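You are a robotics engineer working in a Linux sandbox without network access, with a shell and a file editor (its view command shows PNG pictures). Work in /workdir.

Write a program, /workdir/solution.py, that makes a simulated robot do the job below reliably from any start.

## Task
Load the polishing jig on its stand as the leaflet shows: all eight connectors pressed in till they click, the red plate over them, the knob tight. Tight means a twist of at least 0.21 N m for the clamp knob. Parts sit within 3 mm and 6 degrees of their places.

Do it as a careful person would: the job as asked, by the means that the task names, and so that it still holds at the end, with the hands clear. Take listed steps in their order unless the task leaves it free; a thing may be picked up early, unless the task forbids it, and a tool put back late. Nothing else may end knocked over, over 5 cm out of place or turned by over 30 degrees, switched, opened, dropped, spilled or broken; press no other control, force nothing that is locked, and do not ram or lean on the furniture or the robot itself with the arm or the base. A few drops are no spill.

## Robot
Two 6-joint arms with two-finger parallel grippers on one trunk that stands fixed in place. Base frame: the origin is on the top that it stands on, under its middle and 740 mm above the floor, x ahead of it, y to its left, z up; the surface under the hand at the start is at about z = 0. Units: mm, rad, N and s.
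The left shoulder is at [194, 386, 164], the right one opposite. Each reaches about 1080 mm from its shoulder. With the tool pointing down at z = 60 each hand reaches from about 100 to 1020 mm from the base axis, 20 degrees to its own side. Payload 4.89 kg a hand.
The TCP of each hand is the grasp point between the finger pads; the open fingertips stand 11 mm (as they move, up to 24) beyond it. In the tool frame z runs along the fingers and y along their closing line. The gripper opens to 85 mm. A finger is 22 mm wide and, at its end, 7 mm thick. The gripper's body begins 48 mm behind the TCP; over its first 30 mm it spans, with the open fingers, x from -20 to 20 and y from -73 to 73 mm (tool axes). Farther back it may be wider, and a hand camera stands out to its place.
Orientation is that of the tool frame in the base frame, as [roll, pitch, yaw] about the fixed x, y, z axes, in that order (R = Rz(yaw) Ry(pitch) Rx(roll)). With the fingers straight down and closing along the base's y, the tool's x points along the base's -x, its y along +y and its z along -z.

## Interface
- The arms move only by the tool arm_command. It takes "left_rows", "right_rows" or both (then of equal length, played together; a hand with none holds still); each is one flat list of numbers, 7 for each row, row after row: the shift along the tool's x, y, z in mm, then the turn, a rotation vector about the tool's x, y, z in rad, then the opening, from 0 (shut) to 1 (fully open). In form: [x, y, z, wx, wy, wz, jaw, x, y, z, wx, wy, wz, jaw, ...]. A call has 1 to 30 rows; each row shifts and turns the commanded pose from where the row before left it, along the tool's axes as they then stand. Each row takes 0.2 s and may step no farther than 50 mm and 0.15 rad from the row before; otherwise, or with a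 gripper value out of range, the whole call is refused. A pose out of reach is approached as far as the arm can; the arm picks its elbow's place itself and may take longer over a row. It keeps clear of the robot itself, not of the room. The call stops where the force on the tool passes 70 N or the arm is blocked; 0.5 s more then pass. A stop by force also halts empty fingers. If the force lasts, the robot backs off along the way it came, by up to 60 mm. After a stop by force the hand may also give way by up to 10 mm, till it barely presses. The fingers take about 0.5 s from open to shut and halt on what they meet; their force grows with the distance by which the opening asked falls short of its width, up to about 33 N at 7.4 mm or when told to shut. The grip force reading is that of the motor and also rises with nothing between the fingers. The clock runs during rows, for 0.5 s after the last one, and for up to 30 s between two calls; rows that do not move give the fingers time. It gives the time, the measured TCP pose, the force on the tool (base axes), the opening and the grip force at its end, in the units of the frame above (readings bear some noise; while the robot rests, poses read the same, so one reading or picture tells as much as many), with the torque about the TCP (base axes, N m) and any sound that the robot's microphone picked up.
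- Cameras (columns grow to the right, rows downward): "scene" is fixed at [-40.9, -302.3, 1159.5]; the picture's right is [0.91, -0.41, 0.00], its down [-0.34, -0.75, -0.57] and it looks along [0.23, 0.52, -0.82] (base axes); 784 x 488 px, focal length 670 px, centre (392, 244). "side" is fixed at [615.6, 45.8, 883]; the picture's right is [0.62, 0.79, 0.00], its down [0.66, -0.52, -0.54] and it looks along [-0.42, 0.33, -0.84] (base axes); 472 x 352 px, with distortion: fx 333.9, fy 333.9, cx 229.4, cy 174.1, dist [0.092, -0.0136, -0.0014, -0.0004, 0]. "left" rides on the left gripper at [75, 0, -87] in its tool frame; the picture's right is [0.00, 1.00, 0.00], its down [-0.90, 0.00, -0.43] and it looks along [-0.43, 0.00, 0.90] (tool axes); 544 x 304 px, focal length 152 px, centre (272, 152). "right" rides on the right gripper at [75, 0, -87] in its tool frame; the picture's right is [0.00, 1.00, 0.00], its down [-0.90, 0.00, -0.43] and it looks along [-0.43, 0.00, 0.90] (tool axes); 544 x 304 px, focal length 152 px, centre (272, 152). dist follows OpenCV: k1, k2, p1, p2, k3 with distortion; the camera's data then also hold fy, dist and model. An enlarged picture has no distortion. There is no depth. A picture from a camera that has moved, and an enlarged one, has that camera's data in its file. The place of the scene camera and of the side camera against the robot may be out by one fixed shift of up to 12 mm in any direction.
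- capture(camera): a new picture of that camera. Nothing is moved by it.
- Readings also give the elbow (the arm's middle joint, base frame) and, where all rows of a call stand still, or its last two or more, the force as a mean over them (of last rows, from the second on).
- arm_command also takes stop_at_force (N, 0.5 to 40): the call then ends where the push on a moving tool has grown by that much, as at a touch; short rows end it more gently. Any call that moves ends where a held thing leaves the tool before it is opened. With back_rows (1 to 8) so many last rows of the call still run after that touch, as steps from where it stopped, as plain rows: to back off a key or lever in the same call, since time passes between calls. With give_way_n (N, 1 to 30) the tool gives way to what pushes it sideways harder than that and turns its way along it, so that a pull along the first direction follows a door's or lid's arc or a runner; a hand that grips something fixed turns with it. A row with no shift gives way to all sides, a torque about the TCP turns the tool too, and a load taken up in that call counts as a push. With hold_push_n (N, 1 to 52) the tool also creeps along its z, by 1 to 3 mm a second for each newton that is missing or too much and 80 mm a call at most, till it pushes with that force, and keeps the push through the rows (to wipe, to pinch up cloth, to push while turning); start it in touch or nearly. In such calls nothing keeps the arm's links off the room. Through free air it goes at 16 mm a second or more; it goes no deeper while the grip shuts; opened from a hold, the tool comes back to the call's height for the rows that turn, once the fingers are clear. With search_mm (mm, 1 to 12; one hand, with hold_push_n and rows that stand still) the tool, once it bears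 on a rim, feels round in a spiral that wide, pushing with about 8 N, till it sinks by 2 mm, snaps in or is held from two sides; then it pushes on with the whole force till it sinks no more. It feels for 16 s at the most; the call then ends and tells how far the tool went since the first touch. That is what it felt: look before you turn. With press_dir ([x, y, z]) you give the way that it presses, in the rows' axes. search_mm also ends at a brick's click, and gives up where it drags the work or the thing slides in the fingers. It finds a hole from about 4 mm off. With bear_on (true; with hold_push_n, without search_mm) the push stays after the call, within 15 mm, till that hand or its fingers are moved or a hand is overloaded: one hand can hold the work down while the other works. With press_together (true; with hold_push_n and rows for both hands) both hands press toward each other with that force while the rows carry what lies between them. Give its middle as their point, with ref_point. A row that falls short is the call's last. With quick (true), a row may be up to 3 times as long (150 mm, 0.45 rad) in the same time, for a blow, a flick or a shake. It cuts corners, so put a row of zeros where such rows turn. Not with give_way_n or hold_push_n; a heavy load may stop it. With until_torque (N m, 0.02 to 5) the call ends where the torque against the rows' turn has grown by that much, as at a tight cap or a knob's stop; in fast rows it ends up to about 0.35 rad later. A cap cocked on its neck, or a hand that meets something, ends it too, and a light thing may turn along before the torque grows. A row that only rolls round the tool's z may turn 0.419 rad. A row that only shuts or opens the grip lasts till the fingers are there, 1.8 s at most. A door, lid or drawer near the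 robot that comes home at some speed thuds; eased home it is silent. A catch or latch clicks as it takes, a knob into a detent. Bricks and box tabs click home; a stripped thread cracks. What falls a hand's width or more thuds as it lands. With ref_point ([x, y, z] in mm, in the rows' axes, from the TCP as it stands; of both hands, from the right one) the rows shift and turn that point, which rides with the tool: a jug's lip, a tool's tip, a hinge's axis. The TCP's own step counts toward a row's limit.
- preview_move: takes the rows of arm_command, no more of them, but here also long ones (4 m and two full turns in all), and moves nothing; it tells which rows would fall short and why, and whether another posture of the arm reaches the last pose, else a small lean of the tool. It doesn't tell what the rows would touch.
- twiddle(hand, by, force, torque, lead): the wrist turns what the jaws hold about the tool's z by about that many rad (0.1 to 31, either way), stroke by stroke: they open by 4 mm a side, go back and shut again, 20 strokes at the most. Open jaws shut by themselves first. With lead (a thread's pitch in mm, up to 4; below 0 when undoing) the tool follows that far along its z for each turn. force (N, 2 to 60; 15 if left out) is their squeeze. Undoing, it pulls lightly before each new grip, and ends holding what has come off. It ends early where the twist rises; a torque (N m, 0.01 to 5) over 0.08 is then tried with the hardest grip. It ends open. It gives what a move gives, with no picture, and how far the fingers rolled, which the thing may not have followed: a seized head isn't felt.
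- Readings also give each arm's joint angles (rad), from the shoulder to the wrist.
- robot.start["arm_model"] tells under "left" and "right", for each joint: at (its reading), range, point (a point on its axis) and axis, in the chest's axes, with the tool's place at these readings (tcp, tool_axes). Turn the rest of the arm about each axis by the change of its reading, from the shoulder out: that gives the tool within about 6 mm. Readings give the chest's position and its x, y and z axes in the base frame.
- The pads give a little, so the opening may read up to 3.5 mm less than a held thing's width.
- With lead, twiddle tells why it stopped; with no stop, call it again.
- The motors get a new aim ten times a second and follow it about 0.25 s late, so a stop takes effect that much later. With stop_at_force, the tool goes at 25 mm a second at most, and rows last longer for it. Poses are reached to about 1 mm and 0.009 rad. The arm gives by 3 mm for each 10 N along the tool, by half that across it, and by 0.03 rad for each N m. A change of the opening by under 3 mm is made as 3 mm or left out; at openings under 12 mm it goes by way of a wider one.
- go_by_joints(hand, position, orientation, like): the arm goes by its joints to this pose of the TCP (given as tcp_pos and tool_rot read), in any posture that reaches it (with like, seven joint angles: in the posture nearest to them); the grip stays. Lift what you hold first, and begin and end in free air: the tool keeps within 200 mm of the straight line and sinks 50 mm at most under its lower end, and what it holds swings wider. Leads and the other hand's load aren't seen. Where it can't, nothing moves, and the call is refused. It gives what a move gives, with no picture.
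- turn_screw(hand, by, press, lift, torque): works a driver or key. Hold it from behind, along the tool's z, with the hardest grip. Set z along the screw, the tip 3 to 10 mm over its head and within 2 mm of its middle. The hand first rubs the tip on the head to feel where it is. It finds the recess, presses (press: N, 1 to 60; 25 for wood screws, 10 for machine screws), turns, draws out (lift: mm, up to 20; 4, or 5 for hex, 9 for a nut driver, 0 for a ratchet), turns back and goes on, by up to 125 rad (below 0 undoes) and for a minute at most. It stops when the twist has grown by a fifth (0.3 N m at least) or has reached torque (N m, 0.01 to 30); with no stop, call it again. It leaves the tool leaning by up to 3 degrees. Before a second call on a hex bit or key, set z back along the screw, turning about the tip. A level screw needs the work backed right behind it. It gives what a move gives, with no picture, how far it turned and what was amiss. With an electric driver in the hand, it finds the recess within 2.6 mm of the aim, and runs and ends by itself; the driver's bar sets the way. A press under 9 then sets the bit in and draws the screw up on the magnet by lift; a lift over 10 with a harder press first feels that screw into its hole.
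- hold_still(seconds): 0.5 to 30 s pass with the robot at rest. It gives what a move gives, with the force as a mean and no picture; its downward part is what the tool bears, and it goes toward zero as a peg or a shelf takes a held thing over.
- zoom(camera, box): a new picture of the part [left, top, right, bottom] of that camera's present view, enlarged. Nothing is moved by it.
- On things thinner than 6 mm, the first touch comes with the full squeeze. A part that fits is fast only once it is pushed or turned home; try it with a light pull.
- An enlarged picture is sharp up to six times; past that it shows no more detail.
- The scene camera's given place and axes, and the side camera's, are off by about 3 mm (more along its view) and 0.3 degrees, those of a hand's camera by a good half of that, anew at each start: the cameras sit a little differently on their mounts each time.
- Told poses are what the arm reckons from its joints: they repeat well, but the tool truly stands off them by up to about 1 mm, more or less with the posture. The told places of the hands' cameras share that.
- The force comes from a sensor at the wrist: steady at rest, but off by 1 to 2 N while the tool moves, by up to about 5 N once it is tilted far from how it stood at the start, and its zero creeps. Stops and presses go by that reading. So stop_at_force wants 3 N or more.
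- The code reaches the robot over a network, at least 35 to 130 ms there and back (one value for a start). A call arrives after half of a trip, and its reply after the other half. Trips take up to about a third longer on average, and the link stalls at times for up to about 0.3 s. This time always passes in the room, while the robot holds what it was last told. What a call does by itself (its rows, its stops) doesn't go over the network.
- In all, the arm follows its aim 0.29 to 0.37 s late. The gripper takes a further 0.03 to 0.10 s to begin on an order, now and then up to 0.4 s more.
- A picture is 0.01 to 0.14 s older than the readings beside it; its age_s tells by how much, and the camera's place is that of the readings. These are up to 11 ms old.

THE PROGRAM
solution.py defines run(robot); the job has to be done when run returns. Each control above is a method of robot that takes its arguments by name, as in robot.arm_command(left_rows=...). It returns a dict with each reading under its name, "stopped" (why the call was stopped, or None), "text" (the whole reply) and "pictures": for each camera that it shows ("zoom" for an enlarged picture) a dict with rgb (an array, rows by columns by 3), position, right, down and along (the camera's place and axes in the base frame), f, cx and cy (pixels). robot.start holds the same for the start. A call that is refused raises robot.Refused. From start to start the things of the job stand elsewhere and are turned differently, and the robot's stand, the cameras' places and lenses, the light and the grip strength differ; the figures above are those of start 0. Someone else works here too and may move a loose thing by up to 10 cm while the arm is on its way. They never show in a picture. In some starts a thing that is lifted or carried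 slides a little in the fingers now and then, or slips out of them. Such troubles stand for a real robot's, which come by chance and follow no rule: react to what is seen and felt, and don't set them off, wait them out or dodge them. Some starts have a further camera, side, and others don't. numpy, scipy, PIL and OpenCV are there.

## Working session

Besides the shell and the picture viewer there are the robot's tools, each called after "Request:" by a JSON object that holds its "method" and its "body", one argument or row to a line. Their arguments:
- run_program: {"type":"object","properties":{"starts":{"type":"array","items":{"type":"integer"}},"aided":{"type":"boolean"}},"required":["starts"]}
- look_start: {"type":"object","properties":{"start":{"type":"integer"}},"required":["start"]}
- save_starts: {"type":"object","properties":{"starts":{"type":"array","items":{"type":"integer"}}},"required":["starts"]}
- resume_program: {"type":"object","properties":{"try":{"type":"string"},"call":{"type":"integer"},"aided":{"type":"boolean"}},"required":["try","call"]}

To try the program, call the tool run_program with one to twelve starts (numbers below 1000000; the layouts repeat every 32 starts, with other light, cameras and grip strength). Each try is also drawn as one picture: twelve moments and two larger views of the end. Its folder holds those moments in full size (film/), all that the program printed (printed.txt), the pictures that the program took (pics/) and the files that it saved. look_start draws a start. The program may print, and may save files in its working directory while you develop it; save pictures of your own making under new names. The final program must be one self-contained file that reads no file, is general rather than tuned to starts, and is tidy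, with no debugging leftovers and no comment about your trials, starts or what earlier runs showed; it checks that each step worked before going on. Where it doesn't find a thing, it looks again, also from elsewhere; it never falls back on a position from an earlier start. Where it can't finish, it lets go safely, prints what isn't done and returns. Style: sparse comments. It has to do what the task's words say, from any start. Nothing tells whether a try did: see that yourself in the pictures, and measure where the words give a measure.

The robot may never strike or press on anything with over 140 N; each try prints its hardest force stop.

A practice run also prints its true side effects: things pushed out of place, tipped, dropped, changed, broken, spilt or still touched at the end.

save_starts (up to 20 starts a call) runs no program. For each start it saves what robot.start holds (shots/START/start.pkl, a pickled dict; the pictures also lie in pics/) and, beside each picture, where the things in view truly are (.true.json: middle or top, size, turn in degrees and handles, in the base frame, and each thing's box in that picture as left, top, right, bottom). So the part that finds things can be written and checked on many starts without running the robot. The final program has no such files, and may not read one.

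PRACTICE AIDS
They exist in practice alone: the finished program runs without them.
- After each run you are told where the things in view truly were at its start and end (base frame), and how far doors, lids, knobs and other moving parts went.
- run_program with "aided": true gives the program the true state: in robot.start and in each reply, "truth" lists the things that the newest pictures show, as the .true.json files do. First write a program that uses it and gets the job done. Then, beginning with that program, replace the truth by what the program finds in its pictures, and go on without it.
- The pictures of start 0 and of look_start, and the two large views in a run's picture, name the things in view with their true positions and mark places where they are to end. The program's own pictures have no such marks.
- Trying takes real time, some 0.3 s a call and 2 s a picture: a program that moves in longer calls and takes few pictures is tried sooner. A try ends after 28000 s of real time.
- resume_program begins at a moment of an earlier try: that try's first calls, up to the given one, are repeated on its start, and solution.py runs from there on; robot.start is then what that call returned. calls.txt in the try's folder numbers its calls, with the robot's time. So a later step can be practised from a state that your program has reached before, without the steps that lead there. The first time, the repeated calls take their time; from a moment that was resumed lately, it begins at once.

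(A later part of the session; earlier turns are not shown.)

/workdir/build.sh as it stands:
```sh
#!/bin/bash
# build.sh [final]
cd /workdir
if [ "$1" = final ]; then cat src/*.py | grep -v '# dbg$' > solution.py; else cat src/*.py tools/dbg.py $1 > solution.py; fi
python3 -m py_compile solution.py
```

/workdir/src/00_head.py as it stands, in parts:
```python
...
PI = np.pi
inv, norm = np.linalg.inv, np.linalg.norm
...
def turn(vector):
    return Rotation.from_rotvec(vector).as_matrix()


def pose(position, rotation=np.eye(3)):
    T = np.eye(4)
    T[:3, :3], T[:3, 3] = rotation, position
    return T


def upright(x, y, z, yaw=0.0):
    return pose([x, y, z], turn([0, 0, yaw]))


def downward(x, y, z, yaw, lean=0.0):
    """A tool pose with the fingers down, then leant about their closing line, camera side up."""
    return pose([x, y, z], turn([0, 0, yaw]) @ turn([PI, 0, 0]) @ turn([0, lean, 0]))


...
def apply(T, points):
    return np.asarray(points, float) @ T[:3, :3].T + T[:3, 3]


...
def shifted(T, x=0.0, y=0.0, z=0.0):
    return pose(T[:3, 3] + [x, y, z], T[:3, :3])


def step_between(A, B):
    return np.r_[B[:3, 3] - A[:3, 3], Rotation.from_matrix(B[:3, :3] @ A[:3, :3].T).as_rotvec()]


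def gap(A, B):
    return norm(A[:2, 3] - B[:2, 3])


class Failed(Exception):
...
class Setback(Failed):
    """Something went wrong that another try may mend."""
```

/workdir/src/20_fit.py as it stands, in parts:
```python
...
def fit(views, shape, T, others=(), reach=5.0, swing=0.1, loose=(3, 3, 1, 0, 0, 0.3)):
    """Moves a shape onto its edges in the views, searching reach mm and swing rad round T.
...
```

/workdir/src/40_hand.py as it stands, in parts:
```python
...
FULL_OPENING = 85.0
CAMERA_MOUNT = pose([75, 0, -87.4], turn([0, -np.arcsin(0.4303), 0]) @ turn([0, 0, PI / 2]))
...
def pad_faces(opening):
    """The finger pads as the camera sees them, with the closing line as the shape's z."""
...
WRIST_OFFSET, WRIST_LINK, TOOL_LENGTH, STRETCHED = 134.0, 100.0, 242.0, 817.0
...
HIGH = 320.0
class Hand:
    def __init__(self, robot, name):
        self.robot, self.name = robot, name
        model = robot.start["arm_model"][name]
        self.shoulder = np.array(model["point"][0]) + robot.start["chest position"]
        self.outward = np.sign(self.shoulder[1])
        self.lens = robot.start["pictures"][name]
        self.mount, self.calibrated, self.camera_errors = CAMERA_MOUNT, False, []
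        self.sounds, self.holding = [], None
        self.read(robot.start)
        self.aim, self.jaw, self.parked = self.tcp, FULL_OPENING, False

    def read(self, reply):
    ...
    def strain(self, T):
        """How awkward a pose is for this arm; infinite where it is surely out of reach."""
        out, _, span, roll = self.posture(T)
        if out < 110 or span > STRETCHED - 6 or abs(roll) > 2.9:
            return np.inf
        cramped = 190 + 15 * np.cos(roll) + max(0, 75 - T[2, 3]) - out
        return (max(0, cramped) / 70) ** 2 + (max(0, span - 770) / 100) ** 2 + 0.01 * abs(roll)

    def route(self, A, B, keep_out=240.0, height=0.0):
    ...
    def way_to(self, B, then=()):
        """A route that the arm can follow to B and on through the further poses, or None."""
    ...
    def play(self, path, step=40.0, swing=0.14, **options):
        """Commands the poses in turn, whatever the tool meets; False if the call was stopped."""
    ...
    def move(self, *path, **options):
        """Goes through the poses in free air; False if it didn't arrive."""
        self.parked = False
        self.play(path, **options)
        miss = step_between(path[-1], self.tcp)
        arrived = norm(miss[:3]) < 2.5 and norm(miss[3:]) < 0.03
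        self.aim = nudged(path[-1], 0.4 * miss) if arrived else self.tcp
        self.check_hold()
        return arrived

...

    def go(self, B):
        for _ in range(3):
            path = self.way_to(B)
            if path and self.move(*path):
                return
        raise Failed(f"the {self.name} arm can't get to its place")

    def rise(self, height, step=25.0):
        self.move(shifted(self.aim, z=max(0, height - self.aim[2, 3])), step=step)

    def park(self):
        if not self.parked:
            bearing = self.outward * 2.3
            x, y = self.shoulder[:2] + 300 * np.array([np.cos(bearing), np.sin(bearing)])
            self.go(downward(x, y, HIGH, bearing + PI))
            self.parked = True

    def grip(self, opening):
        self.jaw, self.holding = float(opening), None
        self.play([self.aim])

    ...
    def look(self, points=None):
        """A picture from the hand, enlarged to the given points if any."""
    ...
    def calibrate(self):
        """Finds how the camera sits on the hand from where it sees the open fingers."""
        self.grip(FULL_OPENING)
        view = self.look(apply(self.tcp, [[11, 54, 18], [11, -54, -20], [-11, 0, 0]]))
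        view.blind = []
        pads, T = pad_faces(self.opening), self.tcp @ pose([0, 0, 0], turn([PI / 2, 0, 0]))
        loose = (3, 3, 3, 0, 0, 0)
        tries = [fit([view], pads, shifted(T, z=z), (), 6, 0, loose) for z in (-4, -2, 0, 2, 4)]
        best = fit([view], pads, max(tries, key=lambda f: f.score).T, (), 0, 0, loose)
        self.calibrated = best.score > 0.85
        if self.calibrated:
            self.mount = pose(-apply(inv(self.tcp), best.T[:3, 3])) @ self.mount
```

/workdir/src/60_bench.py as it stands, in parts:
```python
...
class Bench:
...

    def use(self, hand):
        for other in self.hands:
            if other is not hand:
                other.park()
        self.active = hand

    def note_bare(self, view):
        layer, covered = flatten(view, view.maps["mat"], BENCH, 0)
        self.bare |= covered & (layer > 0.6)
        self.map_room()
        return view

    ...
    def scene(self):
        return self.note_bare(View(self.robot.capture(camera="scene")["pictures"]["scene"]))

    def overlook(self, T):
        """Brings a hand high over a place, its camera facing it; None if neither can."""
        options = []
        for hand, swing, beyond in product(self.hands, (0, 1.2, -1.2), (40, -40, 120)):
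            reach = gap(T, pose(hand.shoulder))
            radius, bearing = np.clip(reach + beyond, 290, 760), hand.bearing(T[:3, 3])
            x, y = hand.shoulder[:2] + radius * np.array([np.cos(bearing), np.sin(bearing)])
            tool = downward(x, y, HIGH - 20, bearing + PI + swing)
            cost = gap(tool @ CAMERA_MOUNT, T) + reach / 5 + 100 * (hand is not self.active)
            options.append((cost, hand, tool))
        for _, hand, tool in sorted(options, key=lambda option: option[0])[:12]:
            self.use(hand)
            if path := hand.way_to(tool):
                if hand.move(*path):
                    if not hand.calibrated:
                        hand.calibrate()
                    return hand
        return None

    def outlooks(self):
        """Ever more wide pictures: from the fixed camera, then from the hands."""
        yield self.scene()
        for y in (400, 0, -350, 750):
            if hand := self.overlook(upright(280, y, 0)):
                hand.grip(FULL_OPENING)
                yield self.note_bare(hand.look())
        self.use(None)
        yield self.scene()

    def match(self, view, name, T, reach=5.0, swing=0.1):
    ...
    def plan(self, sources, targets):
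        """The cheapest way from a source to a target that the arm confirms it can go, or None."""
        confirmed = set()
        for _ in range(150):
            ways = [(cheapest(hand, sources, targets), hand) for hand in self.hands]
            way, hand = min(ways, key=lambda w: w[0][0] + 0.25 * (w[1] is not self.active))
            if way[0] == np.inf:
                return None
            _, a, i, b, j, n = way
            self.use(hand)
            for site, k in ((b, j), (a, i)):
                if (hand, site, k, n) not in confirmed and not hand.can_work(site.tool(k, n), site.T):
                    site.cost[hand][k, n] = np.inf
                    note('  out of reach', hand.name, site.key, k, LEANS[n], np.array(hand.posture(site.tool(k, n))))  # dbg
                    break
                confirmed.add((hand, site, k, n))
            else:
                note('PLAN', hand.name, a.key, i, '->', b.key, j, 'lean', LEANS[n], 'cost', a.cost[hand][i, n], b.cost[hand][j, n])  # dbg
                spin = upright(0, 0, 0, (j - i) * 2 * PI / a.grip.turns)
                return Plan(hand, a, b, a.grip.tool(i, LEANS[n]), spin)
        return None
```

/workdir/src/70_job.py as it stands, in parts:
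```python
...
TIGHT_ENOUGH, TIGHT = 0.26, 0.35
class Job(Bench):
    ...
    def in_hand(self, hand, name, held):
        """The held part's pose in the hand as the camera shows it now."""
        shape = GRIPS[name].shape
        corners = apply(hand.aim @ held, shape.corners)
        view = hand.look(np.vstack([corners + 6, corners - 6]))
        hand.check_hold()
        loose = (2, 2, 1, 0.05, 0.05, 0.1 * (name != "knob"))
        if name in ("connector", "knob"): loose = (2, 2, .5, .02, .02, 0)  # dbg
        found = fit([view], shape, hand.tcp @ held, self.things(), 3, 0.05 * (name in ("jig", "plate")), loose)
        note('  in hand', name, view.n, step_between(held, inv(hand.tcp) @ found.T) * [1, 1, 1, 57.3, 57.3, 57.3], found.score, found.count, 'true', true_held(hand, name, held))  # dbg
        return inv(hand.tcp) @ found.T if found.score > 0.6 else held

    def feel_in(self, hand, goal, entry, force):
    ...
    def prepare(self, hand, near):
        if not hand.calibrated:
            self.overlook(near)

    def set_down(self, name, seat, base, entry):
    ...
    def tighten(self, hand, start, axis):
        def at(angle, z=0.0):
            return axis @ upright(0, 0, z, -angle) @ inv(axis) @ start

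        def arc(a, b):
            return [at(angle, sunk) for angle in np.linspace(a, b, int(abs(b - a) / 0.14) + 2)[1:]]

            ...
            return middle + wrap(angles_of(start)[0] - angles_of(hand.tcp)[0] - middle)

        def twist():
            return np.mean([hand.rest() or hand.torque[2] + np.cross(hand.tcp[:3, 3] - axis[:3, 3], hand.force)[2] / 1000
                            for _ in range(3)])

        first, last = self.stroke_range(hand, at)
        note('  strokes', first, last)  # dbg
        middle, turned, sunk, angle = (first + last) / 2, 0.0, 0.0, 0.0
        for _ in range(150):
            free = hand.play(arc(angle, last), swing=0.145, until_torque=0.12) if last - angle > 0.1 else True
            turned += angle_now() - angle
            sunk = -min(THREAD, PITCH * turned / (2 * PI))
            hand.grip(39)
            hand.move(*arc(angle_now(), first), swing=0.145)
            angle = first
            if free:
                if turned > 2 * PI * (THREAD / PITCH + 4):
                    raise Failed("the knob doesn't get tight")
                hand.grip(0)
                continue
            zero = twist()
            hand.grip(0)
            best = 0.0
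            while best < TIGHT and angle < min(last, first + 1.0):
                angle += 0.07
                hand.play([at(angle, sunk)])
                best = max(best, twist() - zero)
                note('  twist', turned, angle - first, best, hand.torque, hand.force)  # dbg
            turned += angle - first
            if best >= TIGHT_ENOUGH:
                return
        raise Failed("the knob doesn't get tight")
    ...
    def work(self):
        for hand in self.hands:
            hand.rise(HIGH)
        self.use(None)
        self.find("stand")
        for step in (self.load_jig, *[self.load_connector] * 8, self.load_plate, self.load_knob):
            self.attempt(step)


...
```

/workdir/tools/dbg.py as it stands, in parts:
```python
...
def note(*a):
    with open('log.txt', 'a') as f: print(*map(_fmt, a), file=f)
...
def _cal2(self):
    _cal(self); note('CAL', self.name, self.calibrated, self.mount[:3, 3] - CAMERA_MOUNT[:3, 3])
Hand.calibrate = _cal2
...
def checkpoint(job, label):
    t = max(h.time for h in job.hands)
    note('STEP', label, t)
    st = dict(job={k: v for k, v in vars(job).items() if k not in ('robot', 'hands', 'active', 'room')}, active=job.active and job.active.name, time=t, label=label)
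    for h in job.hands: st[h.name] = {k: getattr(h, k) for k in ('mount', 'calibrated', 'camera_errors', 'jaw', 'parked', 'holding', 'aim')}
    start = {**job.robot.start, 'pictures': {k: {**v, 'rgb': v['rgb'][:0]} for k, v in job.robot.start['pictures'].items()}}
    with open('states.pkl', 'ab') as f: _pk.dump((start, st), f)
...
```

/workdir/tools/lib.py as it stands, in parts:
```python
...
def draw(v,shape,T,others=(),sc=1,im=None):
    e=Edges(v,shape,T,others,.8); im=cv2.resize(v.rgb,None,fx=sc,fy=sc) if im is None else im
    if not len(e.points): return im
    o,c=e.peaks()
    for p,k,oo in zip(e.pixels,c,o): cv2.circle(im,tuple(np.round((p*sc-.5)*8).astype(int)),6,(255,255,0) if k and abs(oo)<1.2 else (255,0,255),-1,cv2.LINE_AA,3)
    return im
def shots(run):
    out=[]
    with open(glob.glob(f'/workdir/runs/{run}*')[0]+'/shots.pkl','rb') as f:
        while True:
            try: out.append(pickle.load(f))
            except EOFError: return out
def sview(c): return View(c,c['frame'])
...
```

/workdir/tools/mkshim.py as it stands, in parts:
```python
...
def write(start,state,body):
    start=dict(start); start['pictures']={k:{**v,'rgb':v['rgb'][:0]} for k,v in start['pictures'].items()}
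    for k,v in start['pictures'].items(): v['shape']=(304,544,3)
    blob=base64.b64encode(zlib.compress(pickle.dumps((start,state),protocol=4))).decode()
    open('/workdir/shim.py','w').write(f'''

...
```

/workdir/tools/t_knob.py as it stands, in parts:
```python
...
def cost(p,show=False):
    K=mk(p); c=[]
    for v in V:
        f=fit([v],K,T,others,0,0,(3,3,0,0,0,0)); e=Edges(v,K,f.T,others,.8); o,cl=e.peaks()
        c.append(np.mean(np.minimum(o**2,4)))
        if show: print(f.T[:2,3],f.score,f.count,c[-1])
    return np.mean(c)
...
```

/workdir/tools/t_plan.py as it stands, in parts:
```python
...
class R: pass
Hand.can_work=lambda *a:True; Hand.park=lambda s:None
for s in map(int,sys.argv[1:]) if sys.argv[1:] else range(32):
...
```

```bash
cd /workdir && grep 'in hand connector' runs/015_start14/log.txt | cut -c1-130;  grep 'in hand connector' runs/015_start11/log.txt | cut -c1-130; grep -B14 'pressed on .*-4.74' runs/015_start14/log.txt | cut -c1-110;  grep -B8 'pressed on .*-3.81' runs/015_start14/log.txt | cut -c1-110; grep -B3 -A3 'match jig.*sc 0.51' runs/015*/log.txt | cut -c1-140
```

```text
  in hand connector 13 [0.93 -0.14 -0.03 -0.04 0.34 -0.00] 0.82 57 true [0.56 -0.30 0.88] yaw 0 tilt 0
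  in hand connector 15 [0.93 -0.16 -0.04 -0.04 0.52 0.00] 0.75 79 true [0.48 -0.09 1.03] yaw -0 tilt 0
  in hand connector 17 [0.49 -0.02 -0.02 -0.27 0.44 -0.00] 0.75 59 true [0.90 0.10 0.60] yaw 0 tilt 0
  in hand connector 19 [0.58 -0.08 -0.05 -0.23 0.62 0.00] 0.83 58 true [0.99 -0.18 -0.22] yaw -0 tilt 0
  in hand connector 21 [0.38 -0.14 -0.07 0.05 0.56 0.00] 0.72 68 true [0.06 -0.02 0.83] yaw -0 tilt 0
  in hand connector 23 [0.30 -0.20 -0.05 0.16 0.50 0.00] 0.75 67 true [0.25 0.26 0.48] yaw -0 tilt 0
  in hand connector 25 [0.14 0.04 -0.10 -0.06 0.56 0.00] 0.77 70 true [0.18 -0.09 0.30] yaw -0 tilt 0
  in hand connector 27 [0.15 0.02 -0.06 -0.04 0.68 -0.00] 0.71 72 true [0.19 -0.42 0.77] yaw -0 tilt 0
  in hand connector 29 [0.35 -0.05 -0.02 0.09 0.66 0.01] 0.64 76 true [1.15 0.06 0.35] yaw 0 tilt 1
  in hand connector 31 [0.15 0.14 -0.04 -0.13 0.45 -0.01] 0.61 79 true [0.44 -0.22 0.16] yaw 0 tilt 0
  in hand connector 33 [0.18 0.05 -0.09 0.04 0.57 0.00] 0.76 66 true [0.24 0.50 0.08] yaw 0 tilt 0
  in hand connector 35 [0.07 0.06 -0.05 0.08 0.54 -0.00] 0.68 68 true [-0.42 0.34 0.74] yaw 0 tilt 0
  in hand connector 37 [1.31 -0.06 -0.07 -0.09 0.59 -0.00] 0.71 66 true [1.33 0.23 -0.07] yaw 0 tilt 1
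  in hand connector 39 [1.32 -0.05 -0.09 0.06 0.59 -0.00] 0.71 65 true [1.18 -0.55 0.25] yaw 0 tilt 0
  in hand connector 41 [0.18 0.06 -0.08 -0.18 0.35 -0.00] 0.72 68 true [0.10 0.17 1.24] yaw 0 tilt 0
  in hand connector 43 [0.29 -0.04 -0.09 0.07 0.47 -0.00] 0.7 67 true [-0.44 -0.02 0.31] yaw 0 tilt 0
  in hand connector 13 [-0.01 -0.08 -0.10 0.02 0.78 -0.00] 0.73 70 true [0.31 -0.03 -0.92] yaw -0 tilt 0
  in hand connector 15 [0.16 -0.08 -0.12 0.01 0.95 -0.01] 0.71 78 true [0.25 -1.11 -1.01] yaw 0 tilt 0
  in hand connector 17 [-0.04 0.09 0.08 0.12 0.49 0.03] 0.62 87 true [0.55 0.22 -0.22] yaw 0 tilt 0
  in hand connector 19 [0.01 -0.18 0.01 0.37 0.46 0.07] 0.59 63 true [-0.84 0.26 -0.68] yaw 0 tilt 1
  in hand connector 21 [0.86 -0.02 -0.18 -0.11 0.75 0.01] 0.72 71 true [1.43 -0.15 -1.33] yaw -0 tilt 0
  in hand connector 23 [1.17 -0.02 -0.25 -0.11 0.98 0.02] 0.69 80 true [1.27 -0.37 -0.86] yaw 0 tilt 0
  in hand connector 25 [0.57 -0.04 -0.13 0.00 0.01 -0.00] 0.62 73 true [1.86 -0.06 -1.18] yaw -0 tilt 0
  in hand connector 27 [1.71 -0.02 -0.26 -0.02 1.05 0.01] 0.79 63 true [1.78 0.67 -1.30] yaw -0 tilt 0
  in hand connector 29 [0.10 0.46 0.07 -0.04 0.00 -0.03] 0.85 13 true [0.12 -0.06 -0.36] yaw -0 tilt 0
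  in hand connector 31 [0.24 0.00 0.18 0.00 0.00 -0.00] 0.0 10 true [0.79 0.36 -0.67] yaw -0 tilt 0
  in hand connector 33 [-0.74 -0.07 -0.40 0.09 -0.48 0.05] 0.73 22 true [0.87 -0.00 -0.90] yaw 0 tilt 0
  in hand connector 35 [-0.00 0.02 -0.03 0.02 0.36 0.01] 0.81 21 true [-0.51 -0.20 -1.41] yaw 0 tilt 0
  in hand connector 37 [1.56 0.02 -0.90 -0.06 1.34 0.01] 0.8 76 true [0.86 -0.42 -0.96] yaw 0 tilt 0
  in hand connector 39 [1.37 0.03 -0.70 -0.04 1.16 0.01] 0.84 80 true [1.19 -1.12 -0.85] yaw -0 tilt 0
  in hand connector 41 [-0.08 -0.56 -0.06 0.03 -0.01 0.02] 0.85 13 true [-0.39 0.14 -0.41] yaw 1 tilt 0
  in hand connector 43 [-0.00 0.00 0.00 0.00 0.00 -0.00] 0.0 11 true [0.09 0.89 -1.07] yaw 0 tilt 0
. 170.8 r [227.2 -169.5 81.2] f [-4.30 -1.80 14.5] tq [-0.15 0.09 0.02] w 8.9 
. 171.7 r [227.3 -169.6 78.2] f [1.40 -0.50 5.90] tq [-0.10 -0.03 0.03] w 8.9 
. 172.6 r [227.3 -169.6 77.2] f [-2.10 -0.90 10.0] tq [-0.14 0.07 0.03] w 8.9 
. 173.5 r [227.1 -169.6 76.7] f [-0.40 -1.60 13.2] tq [-0.13 0.00 0.03] w 8.9 
. 174.4 r [227.1 -169.6 76.7] f [-0.50 -1.60 13.1] tq [-0.13 0.01 0.02] w 8.9 
. 175.3 r [226.9 -169.5 76.5] f [-0.40 1.30 13.8] tq [-0.03 0.02 0.03] w 8.9 
. 176.4 r [227.0 -169.4 76.5] f [-0.20 0.70 0.10] tq [-0.10 -0.03 0.03] w 8.9 
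  pressed 0.0 0.0 left [-0.10 0.25 4.16] []
. 177.3 r [227.1 -169.3 76.5] f [-2.30 -0.90 9.10] tq [-0.15 0.08 0.02] w 8.9 
. 178.2 r [227.5 -169.2 75.9] f [-2.40 -1.10 16.4] tq [-0.13 0.09 0.04] w 8.9 
. 179.1 r [228.1 -168.9 74.7] f [-1.60 0.70 20.9] tq [-0.07 0.01 0.02] w 8.9 
. 180.0 r [228.2 -168.7 72.4] f [-1.60 -1.70 22.4] tq [-0.21 0.08 0.03] w 8.9 
! 180.9 r [227.7 -169.0 67.6] f [-0.20 -0.40 17.0] tq [0.00 -0.05 0.03] w 8.9 {'heard': 'snap'}
. 182.0 r [227.8 -169.0 67.4] f [0.00 0.00 0.00] tq [0.05 -0.11 0.03] w 8.9 
  pressed on [0.70 0.75 -4.74] ['snap']
. 305.0 r [199.6 -160.0 77.4] f [0.10 0.80 0.70] tq [-0.07 -0.08 0.04] w 7.9 
  pressed 0.0 0.0 left [0.22 -0.04 3.89] []
. 305.9 r [199.7 -160.0 77.4] f [-2.20 -0.70 9.40] tq [-0.12 -0.01 0.04] w 7.9 
. 306.8 r [199.7 -159.9 77.0] f [-1.40 -1.70 16.3] tq [-0.13 -0.01 0.03] w 7.9 
. 307.7 r [199.9 -160.1 75.5] f [-2.70 -0.90 21.1] tq [-0.04 0.04 0.03] w 7.9 
. 308.6 r [199.4 -160.0 72.0] f [-1.20 -2.40 18.5] tq [-0.08 -0.01 0.01] w 7.9 
! 309.5 r [199.6 -160.1 69.7] f [-2.90 -0.80 20.9] tq [-0.05 0.09 0.01] w 7.9 {'heard': 'snap'}
. 310.6 r [199.6 -160.0 69.7] f [-0.40 0.00 0.80] tq [0.02 -0.04 0.00] w 7.9 
  pressed on [0.22 -0.04 -3.81] ['snap']
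runs/015_start11/log.txt-PLAN left None 12 -> None 11 lean 0.0 cost 0.0 0.0
runs/015_start11/log.txt-. 537.7 l [250.9 568.9 135.2] f [0.10 0.00 0.00] tq [0.01 0.02 0.03] w 38.4 
runs/015_start11/log.txt-. 538.7 l [250.9 568.9 135.1] f [0.03 -0.08 0.02] tq [0.01 -0.01 0.01] w 38.4 
runs/015_start11/log.txt:  match jig 53 [249.7 569.2 22.1 y91.0 t0.0] sc 0.51 n 234
runs/015_start11/log.txt-. 542.5 l [347.7 281.5 135.4] f [0.00 0.30 0.20] tq [-0.04 0.02 0.00] w 38.4 
runs/015_start11/log.txt-. 543.5 l [347.6 281.7 135.4] f [-0.12 0.35 0.11] tq [-0.04 0.02 -0.01] w 38.4 
runs/015_start11/log.txt-  match knob 54 [348.0 281.6 0.0 y0.0 t0.0] sc 0.89 n 116
```

```bash
cd /workdir && grep -n -B2 'CAL' runs/015_start{7,18}/log.txt | grep -v '^--' | cut -c1-120 | head -20; cat > tools/t_cal.py <<'E'
import sys; sys.path.insert(0,'/workdir/tools')
from lib import *
from PIL import Image
ims=[]
for run in sys.argv[1:]:
  for i,c in enumerate(shots(run)):
    if c['w']>84 and 200<c['f']<330 and c['tcp'][2,3]>280 and abs(c['cx']-272)<6 and np.allclose(c['mount'],CAMERA_MOUNT):
        view=sview(c); pads,T=pad_faces(c['w']),c['tcp']@pose([0,0,0],turn([PI/2,0,0])); loose=(3,3,3,0,0,0)
        tries=[fit([view],pads,shifted(T,z=z),(),6,0,loose) for z in (-4,-2,0,2,4)]
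        best=fit([view],pads,max(tries,key=lambda f:f.score).T,(),0,0,loose)
        print(run,i,c['hand'],c['f'],round(best.score,2),best.count,apply(inv(c['tcp']),best.T[:3,3]))
        ims.append(draw(view,pads,best.T))
ims+= [ims[0]*0]*(len(ims)%2)
Image.fromarray(np.vstack([np.hstack(ims[k:k+2]) for k in range(0,len(ims),2)])).save('/workdir/out/k.png')
E
python3 tools/t_cal.py 015_start7 015_start18
```

```text
runs/015_start7/log.txt-9-. 23.8 l [349.4 403.8 300.2] f [0.07 -0.04 0.45] tq [0.02 0.03 0.01] w 85.2 
runs/015_start7/log.txt-10-. 24.9 l [349.4 403.8 300.2] f [0.08 -0.03 0.44] tq [0.00 0.03 0.01] w 85.2 
runs/015_start7/log.txt:11:CAL left False [0.00 0.00 0.00]
runs/015_start7/log.txt-18-. 32.7 l [178.0 701.9 300.4] f [-0.15 -0.32 -0.04] tq [0.05 -0.05 0.02] w 85.2 
runs/015_start7/log.txt-19-. 33.8 l [178.0 701.9 300.4] f [-0.17 -0.31 -0.03] tq [0.04 -0.06 0.03] w 85.2 
runs/015_start7/log.txt:20:CAL left True [-1.45 0.15 -1.15]
runs/015_start18/log.txt-10-. 28.0 r [327.9 -29.2 300.0] f [-0.07 -0.25 0.39] tq [0.04 -0.03 0.00] w 85.3 
runs/015_start18/log.txt-11-. 29.1 r [327.9 -29.2 300.0] f [-0.07 -0.22 0.40] tq [0.03 -0.03 0.00] w 85.3 
runs/015_start18/log.txt:12:CAL right True [-0.83 1.20 -2.30]
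runs/015_start18/log.txt-503-. 523.6 l [317.3 -116.7 300.1] f [1.32 0.70 1.25] tq [-0.09 0.20 0.03] w 85.3 
runs/015_start18/log.txt-504-. 524.7 l [317.3 -116.7 300.1] f [1.33 0.75 1.26] tq [-0.06 0.26 0.03] w 85.3 
runs/015_start18/log.txt:505:CAL left False [0.00 0.00 0.00]
runs/015_start18/log.txt-594-. 577.8 l [318.1 -119.3 298.7] f [1.04 0.54 0.85] tq [-0.06 0.15 0.01] w 85.3 
runs/015_start18/log.txt-595-. 578.9 l [318.2 -119.3 298.7] f [1.04 0.54 0.88] tq [-0.13 0.18 0.01] w 85.3 
runs/015_start18/log.txt:596:CAL left False [0.00 0.00 0.00]
runs/015_start18/log.txt-685-. 631.7 l [318.1 -118.3 298.4] f [0.24 0.02 0.30] tq [-0.02 0.05 0.01] w 85.3 
runs/015_start18/log.txt-686-. 632.8 l [318.1 -118.3 298.4] f [0.24 0.02 0.25] tq [0.00 0.02 0.01] w 85.3 
runs/015_start18/log.txt:687:CAL left False [0.00 0.00 0.00]Traceback (most recent call last):
  File "/workdir/tools/t_cal.py", line 13, in <module>
    ims+= [ims[0]*0]*(len(ims)%2)
           ~~~^^^
IndexError: list index out of range
```

```bash
cd /workdir && sed -i "s/if c\['w'\]>84 and .*/if c['w']>84 and 160<c['f']<400 and c['tcp'][2,3]>280 and abs(c['cx']-272)<8 and c['cy']<100 and np.allclose(c['mount'],CAMERA_MOUNT):/" tools/t_cal.py && python3 tools/t_cal.py 015_start7 015_start18
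```

```text
Traceback (most recent call last):
  File "/workdir/tools/t_cal.py", line 13, in <module>
    ims+= [ims[0]*0]*(len(ims)%2)
           ~~~^^^
IndexError: list index out of range
```

View /workdir/out/k.png

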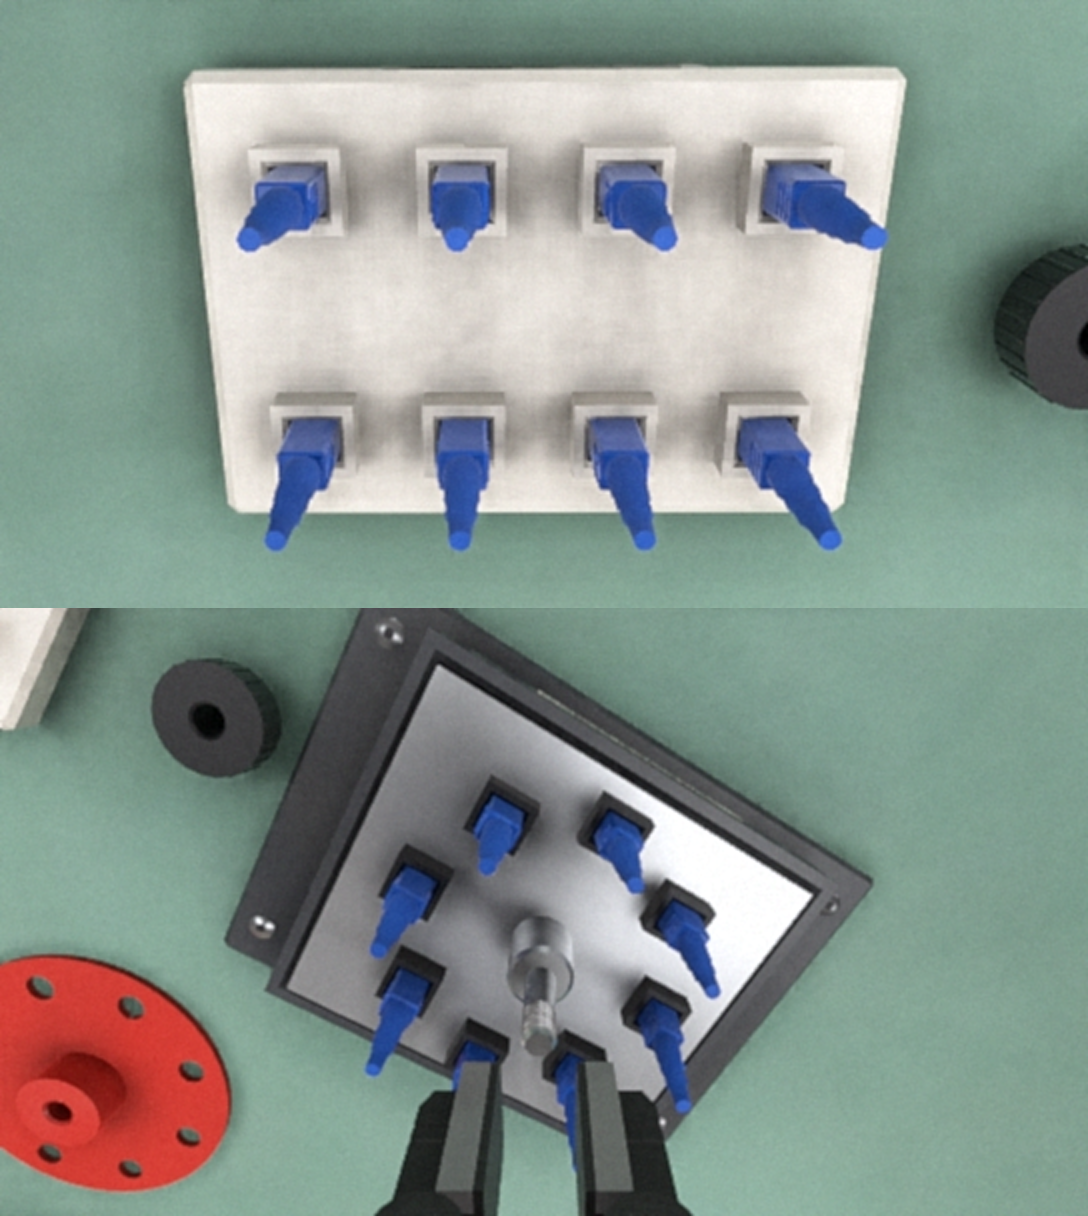

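```bash
cd /workdir && cat > tools/t_cal.py <<'E'
import sys; sys.path.insert(0,'/workdir/tools')
from lib import *
from PIL import Image
ims=[]
for run in sys.argv[1:]:
  L=open(glob.glob(f'/workdir/runs/{run}*')[0]+'/log.txt').read().split('\n')
  times=[float(L[i-1].split()[1]) for i,l in enumerate(L) if l.startswith('CAL')]
  for i,c in enumerate(shots(run)):
    if c['t'] in times:
        view=sview(c); pads,T=pad_faces(c['w']),c['tcp']@pose([0,0,0],turn([PI/2,0,0])); loose=(3,3,3,0,0,0)
        tries=[fit([view],pads,shifted(T,z=z),(),6,0,loose) for z in (-4,-2,0,2,4)]
        best=fit([view],pads,max(tries,key=lambda f:f.score).T,(),0,0,loose)
        print(run,i,c['hand'],c['f'],round(best.score,2),best.count,apply(inv(c['tcp']),best.T[:3,3]))
        ims.append(draw(view,pads,best.T))
ims+= [ims[0]*0]*(len(ims)%2)
Image.fromarray(np.vstack([np.hstack(ims[k:k+2]) for k in range(0,len(ims),2)])).save('/workdir/out/k.png')
E
python3 tools/t_cal.py 015_start7 015_start18
```

```text
015_start7 0 left 490.7 0.75 114 [ 1.49 -0.17  1.18]
015_start7 3 left 490.7 1.0 114 [ 1.45 -0.15  1.15]
015_start18 0 right 490.7 0.94 112 [ 0.83 -1.2   2.3 ]
015_start18 53 left 490.7 0.83 108 [-3.23 -0.67  3.56]
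015_start18 58 left 490.7 0.83 108 [-3.22 -0.66  3.56]
015_start18 63 left 490.7 0.82 108 [-3.22 -0.67  3.55]
```

View /workdir/out/k.png

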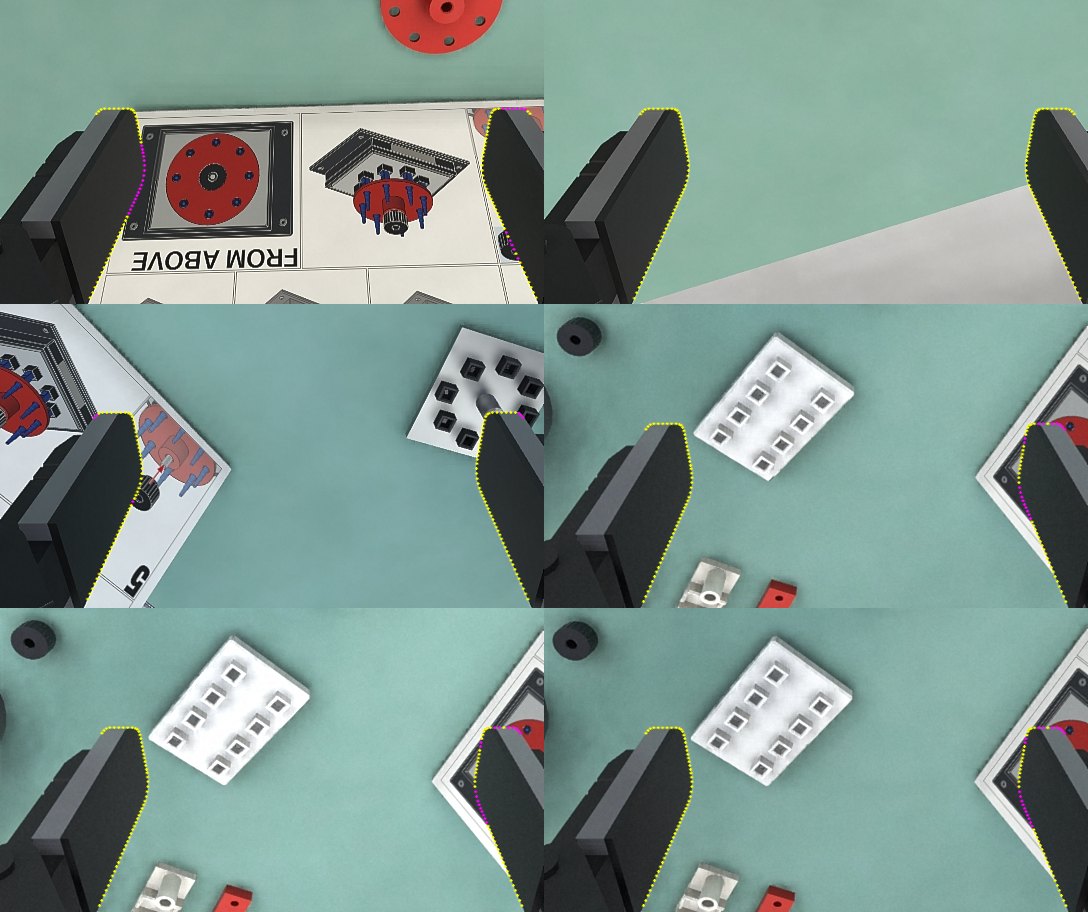

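```bash
cd /workdir && python3 - <<'E'
def sub(p,a,b,n=1):
    s=open(p).read(); assert a in s,(p,a); open(p,'w').write(s.replace(a,b))
def between(p,a,b,new):
    s=open(p).read(); i=s.index(a); j=s.index(b,i) if b else len(s); open(p,'w').write(s[:i]+new+s[j:])
H='src/40_hand.py'
sub(H,"self.mount, self.calibrated, self.camera_errors = CAMERA_MOUNT, False, []","self.mount, self.calibration, self.camera_errors = CAMERA_MOUNT, 0.0, []")
sub(H,"self.aim, self.jaw, self.parked = self.tcp, FULL_OPENING, False","self.aim, self.jaw = self.tcp, FULL_OPENING")
sub(H,"        self.parked = False\n","")
sub(H,'''        self.calibrated = best.score > 0.85
        if self.calibrated:
''','''        if best.score > max(0.6, self.calibration):
            self.calibration = best.score
''')
sub(H,'''        return (max(0, cramped) / 70) ** 2 + (max(0, span - 770) / 100) ** 2 + 0.01 * abs(roll)
''','''        wrist = T[:2, 3] - TOOL_LENGTH * T[:2, 2]
        intruding = 290 - norm(wrist - self.shoulder[:2] * [1, -1])
        return norm(np.maximum(0, [cramped / 70, (span - 770) / 100, intruding / 120])) ** 2 + 0.01 * abs(roll)
''')
between(H,"    def go(","    def rise(",'''    def go(self, B):
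        path = self.way_to(B)
        if path is None:
            raise Setback(f"the {self.name} arm can't get to its place")
        if not self.move(*path) and not (gap(self.tcp, B) < 10 and self.move(B)):
            nearest = np.argmin([norm(step_between(T, self.tcp)[:3]) for T in path])
            self.move(path[max(0, nearest - 1)], step=15)
            raise Setback(f"the {self.name} arm was held up")

''')
between(H,"    def park(","    def grip(",'''    def keep_off(self, track):
        """Draws back from the other arm's track, swinging no farther than needed: the shoulder sweeps wide."""
        def room(point):
            return norm(track - point, axis=1).min()

        if room(self.tcp[:2, 3]) < 340 or self.tcp[2, 3] < HIGH - 40:
            for bearing in self.outward * np.array([-0.45, 0, 0.45, 0.9, 1.4]):
                point = self.shoulder[:2] + 300 * np.array([np.cos(bearing), np.sin(bearing)])
                if room(point) > 360:
                    break
            self.rise(HIGH)
            self.go(downward(*point, HIGH, bearing + PI))

''')
B='src/60_bench.py'
between(B,"    def use(","    def note_bare",'''    def use(self, hand, *places):
        """Makes room for a hand to work at the places."""
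        track = np.vstack([np.linspace(hand.shoulder[:2], T[:2, 3], 12) for T in (hand.tcp, *places)])
        next(other for other in self.hands if other is not hand).keep_off(track)
        self.active = hand

''')
sub(B,"    def overlook(self, T):","    def overlook(self, T, hands=None):")
sub(B,"product(self.hands, (0, 1.2","product(hands or self.hands, (0, 1.2")
sub(B,'''            self.use(hand)
            if path := hand.way_to(tool):
                if hand.move(*path):
                    if not hand.calibrated:
                        hand.calibrate()
                    return hand
''','''            self.use(hand, tool)
            if hand.way_to(tool):
                hand.go(tool)
                if hand.calibration < 0.9:
                    hand.calibrate()
                return hand
''')
sub(B,'''        for y in (400, 0, -350, 750):
            if hand := self.overlook(upright(280, y, 0)):
                hand.grip(FULL_OPENING)
                yield self.note_bare(hand.look())
        self.use(None)
        yield self.scene()
''','''        for y in (400, 0, -300, 750):
            if hand := self.overlook(upright(280, y, 0)):
                hand.grip(FULL_OPENING)
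                yield self.note_bare(hand.look())
                yield self.scene()
''')
sub(B,'''            self.use(hand)
            for site''','''            self.use(hand, a.T, b.T)
            for site''')
sub(B,'''                    site.cost[hand][k, n] = np.inf
''','''                    site.cost[hand][k, n] = np.inf
                    site.cost[hand][:, n] += 0.03
                    site.cost[hand] += 0.02
''')
sub(B,"for _ in range(150):","for _ in range(200):")
J='src/70_job.py'
sub(J,'''        if not hand.calibrated:
            self.overlook(near)
''','''        if not hand.calibration:
            self.overlook(near, [hand])
''')
sub(J,"        self.use(None)\n","")
sub(J,'''        loose = (2, 2, 1, 0.05, 0.05, 0.1 * (name != "knob"))
        if name in ("connector", "knob"): loose = (2, 2, .5, .02, .02, 0)  # dbg
''','''        loose = (2, 2, 1, 0.05, 0.05, 0.1) if name in ("jig", "plate") else (2, 2, 0.5, 0.02, 0.02, 0)
''')
sub(J,"        return inv(hand.tcp) @ found.T if found.score > 0.6 else held\n",'''        seen = inv(hand.tcp) @ found.T
        if name == "connector":
            seen = pose(seen[:3, 3] * [1, 0, 1], held[:3, :3])
        return seen if found.score > 0.55 and found.count > 30 else held
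''')
between(J,"            best = 0.0\n","        raise Failed(\"the knob doesn't get tight\")\n\n    def attempt",'''            twists = [0.0]
            while max(twists) < TIGHT and angle < last and (max(twists) > 0.1 or angle < first + 1.2):
                angle += 0.08
                hand.play([at(angle, sunk)])
                twists.append(twist() - zero)
                note('  twist', turned, angle - first, twists[-1], hand.force)  # dbg
            turned += angle - first
            firm += sum(t > TIGHT_ENOUGH for t in twists)
            if max(twists) >= TIGHT or firm >= 6:
                undo_test(hand, at, angle, sunk, twist, zero)  # dbg
                return
''')
sub(J,"        middle, turned, sunk, angle = (first + last) / 2, 0.0, 0.0, 0.0\n","        middle, turned, sunk, angle, firm = (first + last) / 2, 0.0, 0.0, 0.0, 0\n")
sub(J,"            free = hand.play(arc(angle, last), swing=0.145, until_torque=0.12) if last - angle > 0.1 else True\n","            free = not firm and (last - angle < 0.1 or hand.play(arc(angle, last), swing=0.145, until_torque=0.12))\n")
D='tools/dbg.py'
sub(D,"self.calibrated, self.mount","self.calibration, self.mount")
sub(D,"'calibrated', 'camera_errors', 'jaw', 'parked',","'calibration', 'camera_errors', 'jaw',")
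open(D,'a').write('''def undo_test(*a): pass
''')
sub('tools/t_plan.py',"Hand.park=lambda s:None","Hand.keep_off=lambda *a:None")
open('exp2.py','w').write('''

def undo_test(hand, at, angle, sunk, twist, zero):
    for k in range(1, 14):
        hand.play([at(angle - .05 * k, sunk)]); note('  undo', -.05 * k, twist() - zero, hand.force)
''')
E
./build.sh exp2.py; NC=1 python3 tools/t_plan.py 7 18 14 3 9
```

```text
7 Jl:+0.0/0.04 Pl:+0.0/0.02 Kl:+0.4/0.88 7
18 Jr:+0.0/0.02 Pr:+0.0/0.00 Kr:-0.4/0.52 5
14 Jr:+0.0/0.04 Pr:+0.0/0.00 KNONE 4
3 Jl:-0.1/0.18 Pl:-0.1/0.14 Kl:-0.1/0.16 3
9 Jl:+0.2/0.25 Pl:-0.1/0.17 Kl:-0.1/0.17 4
```

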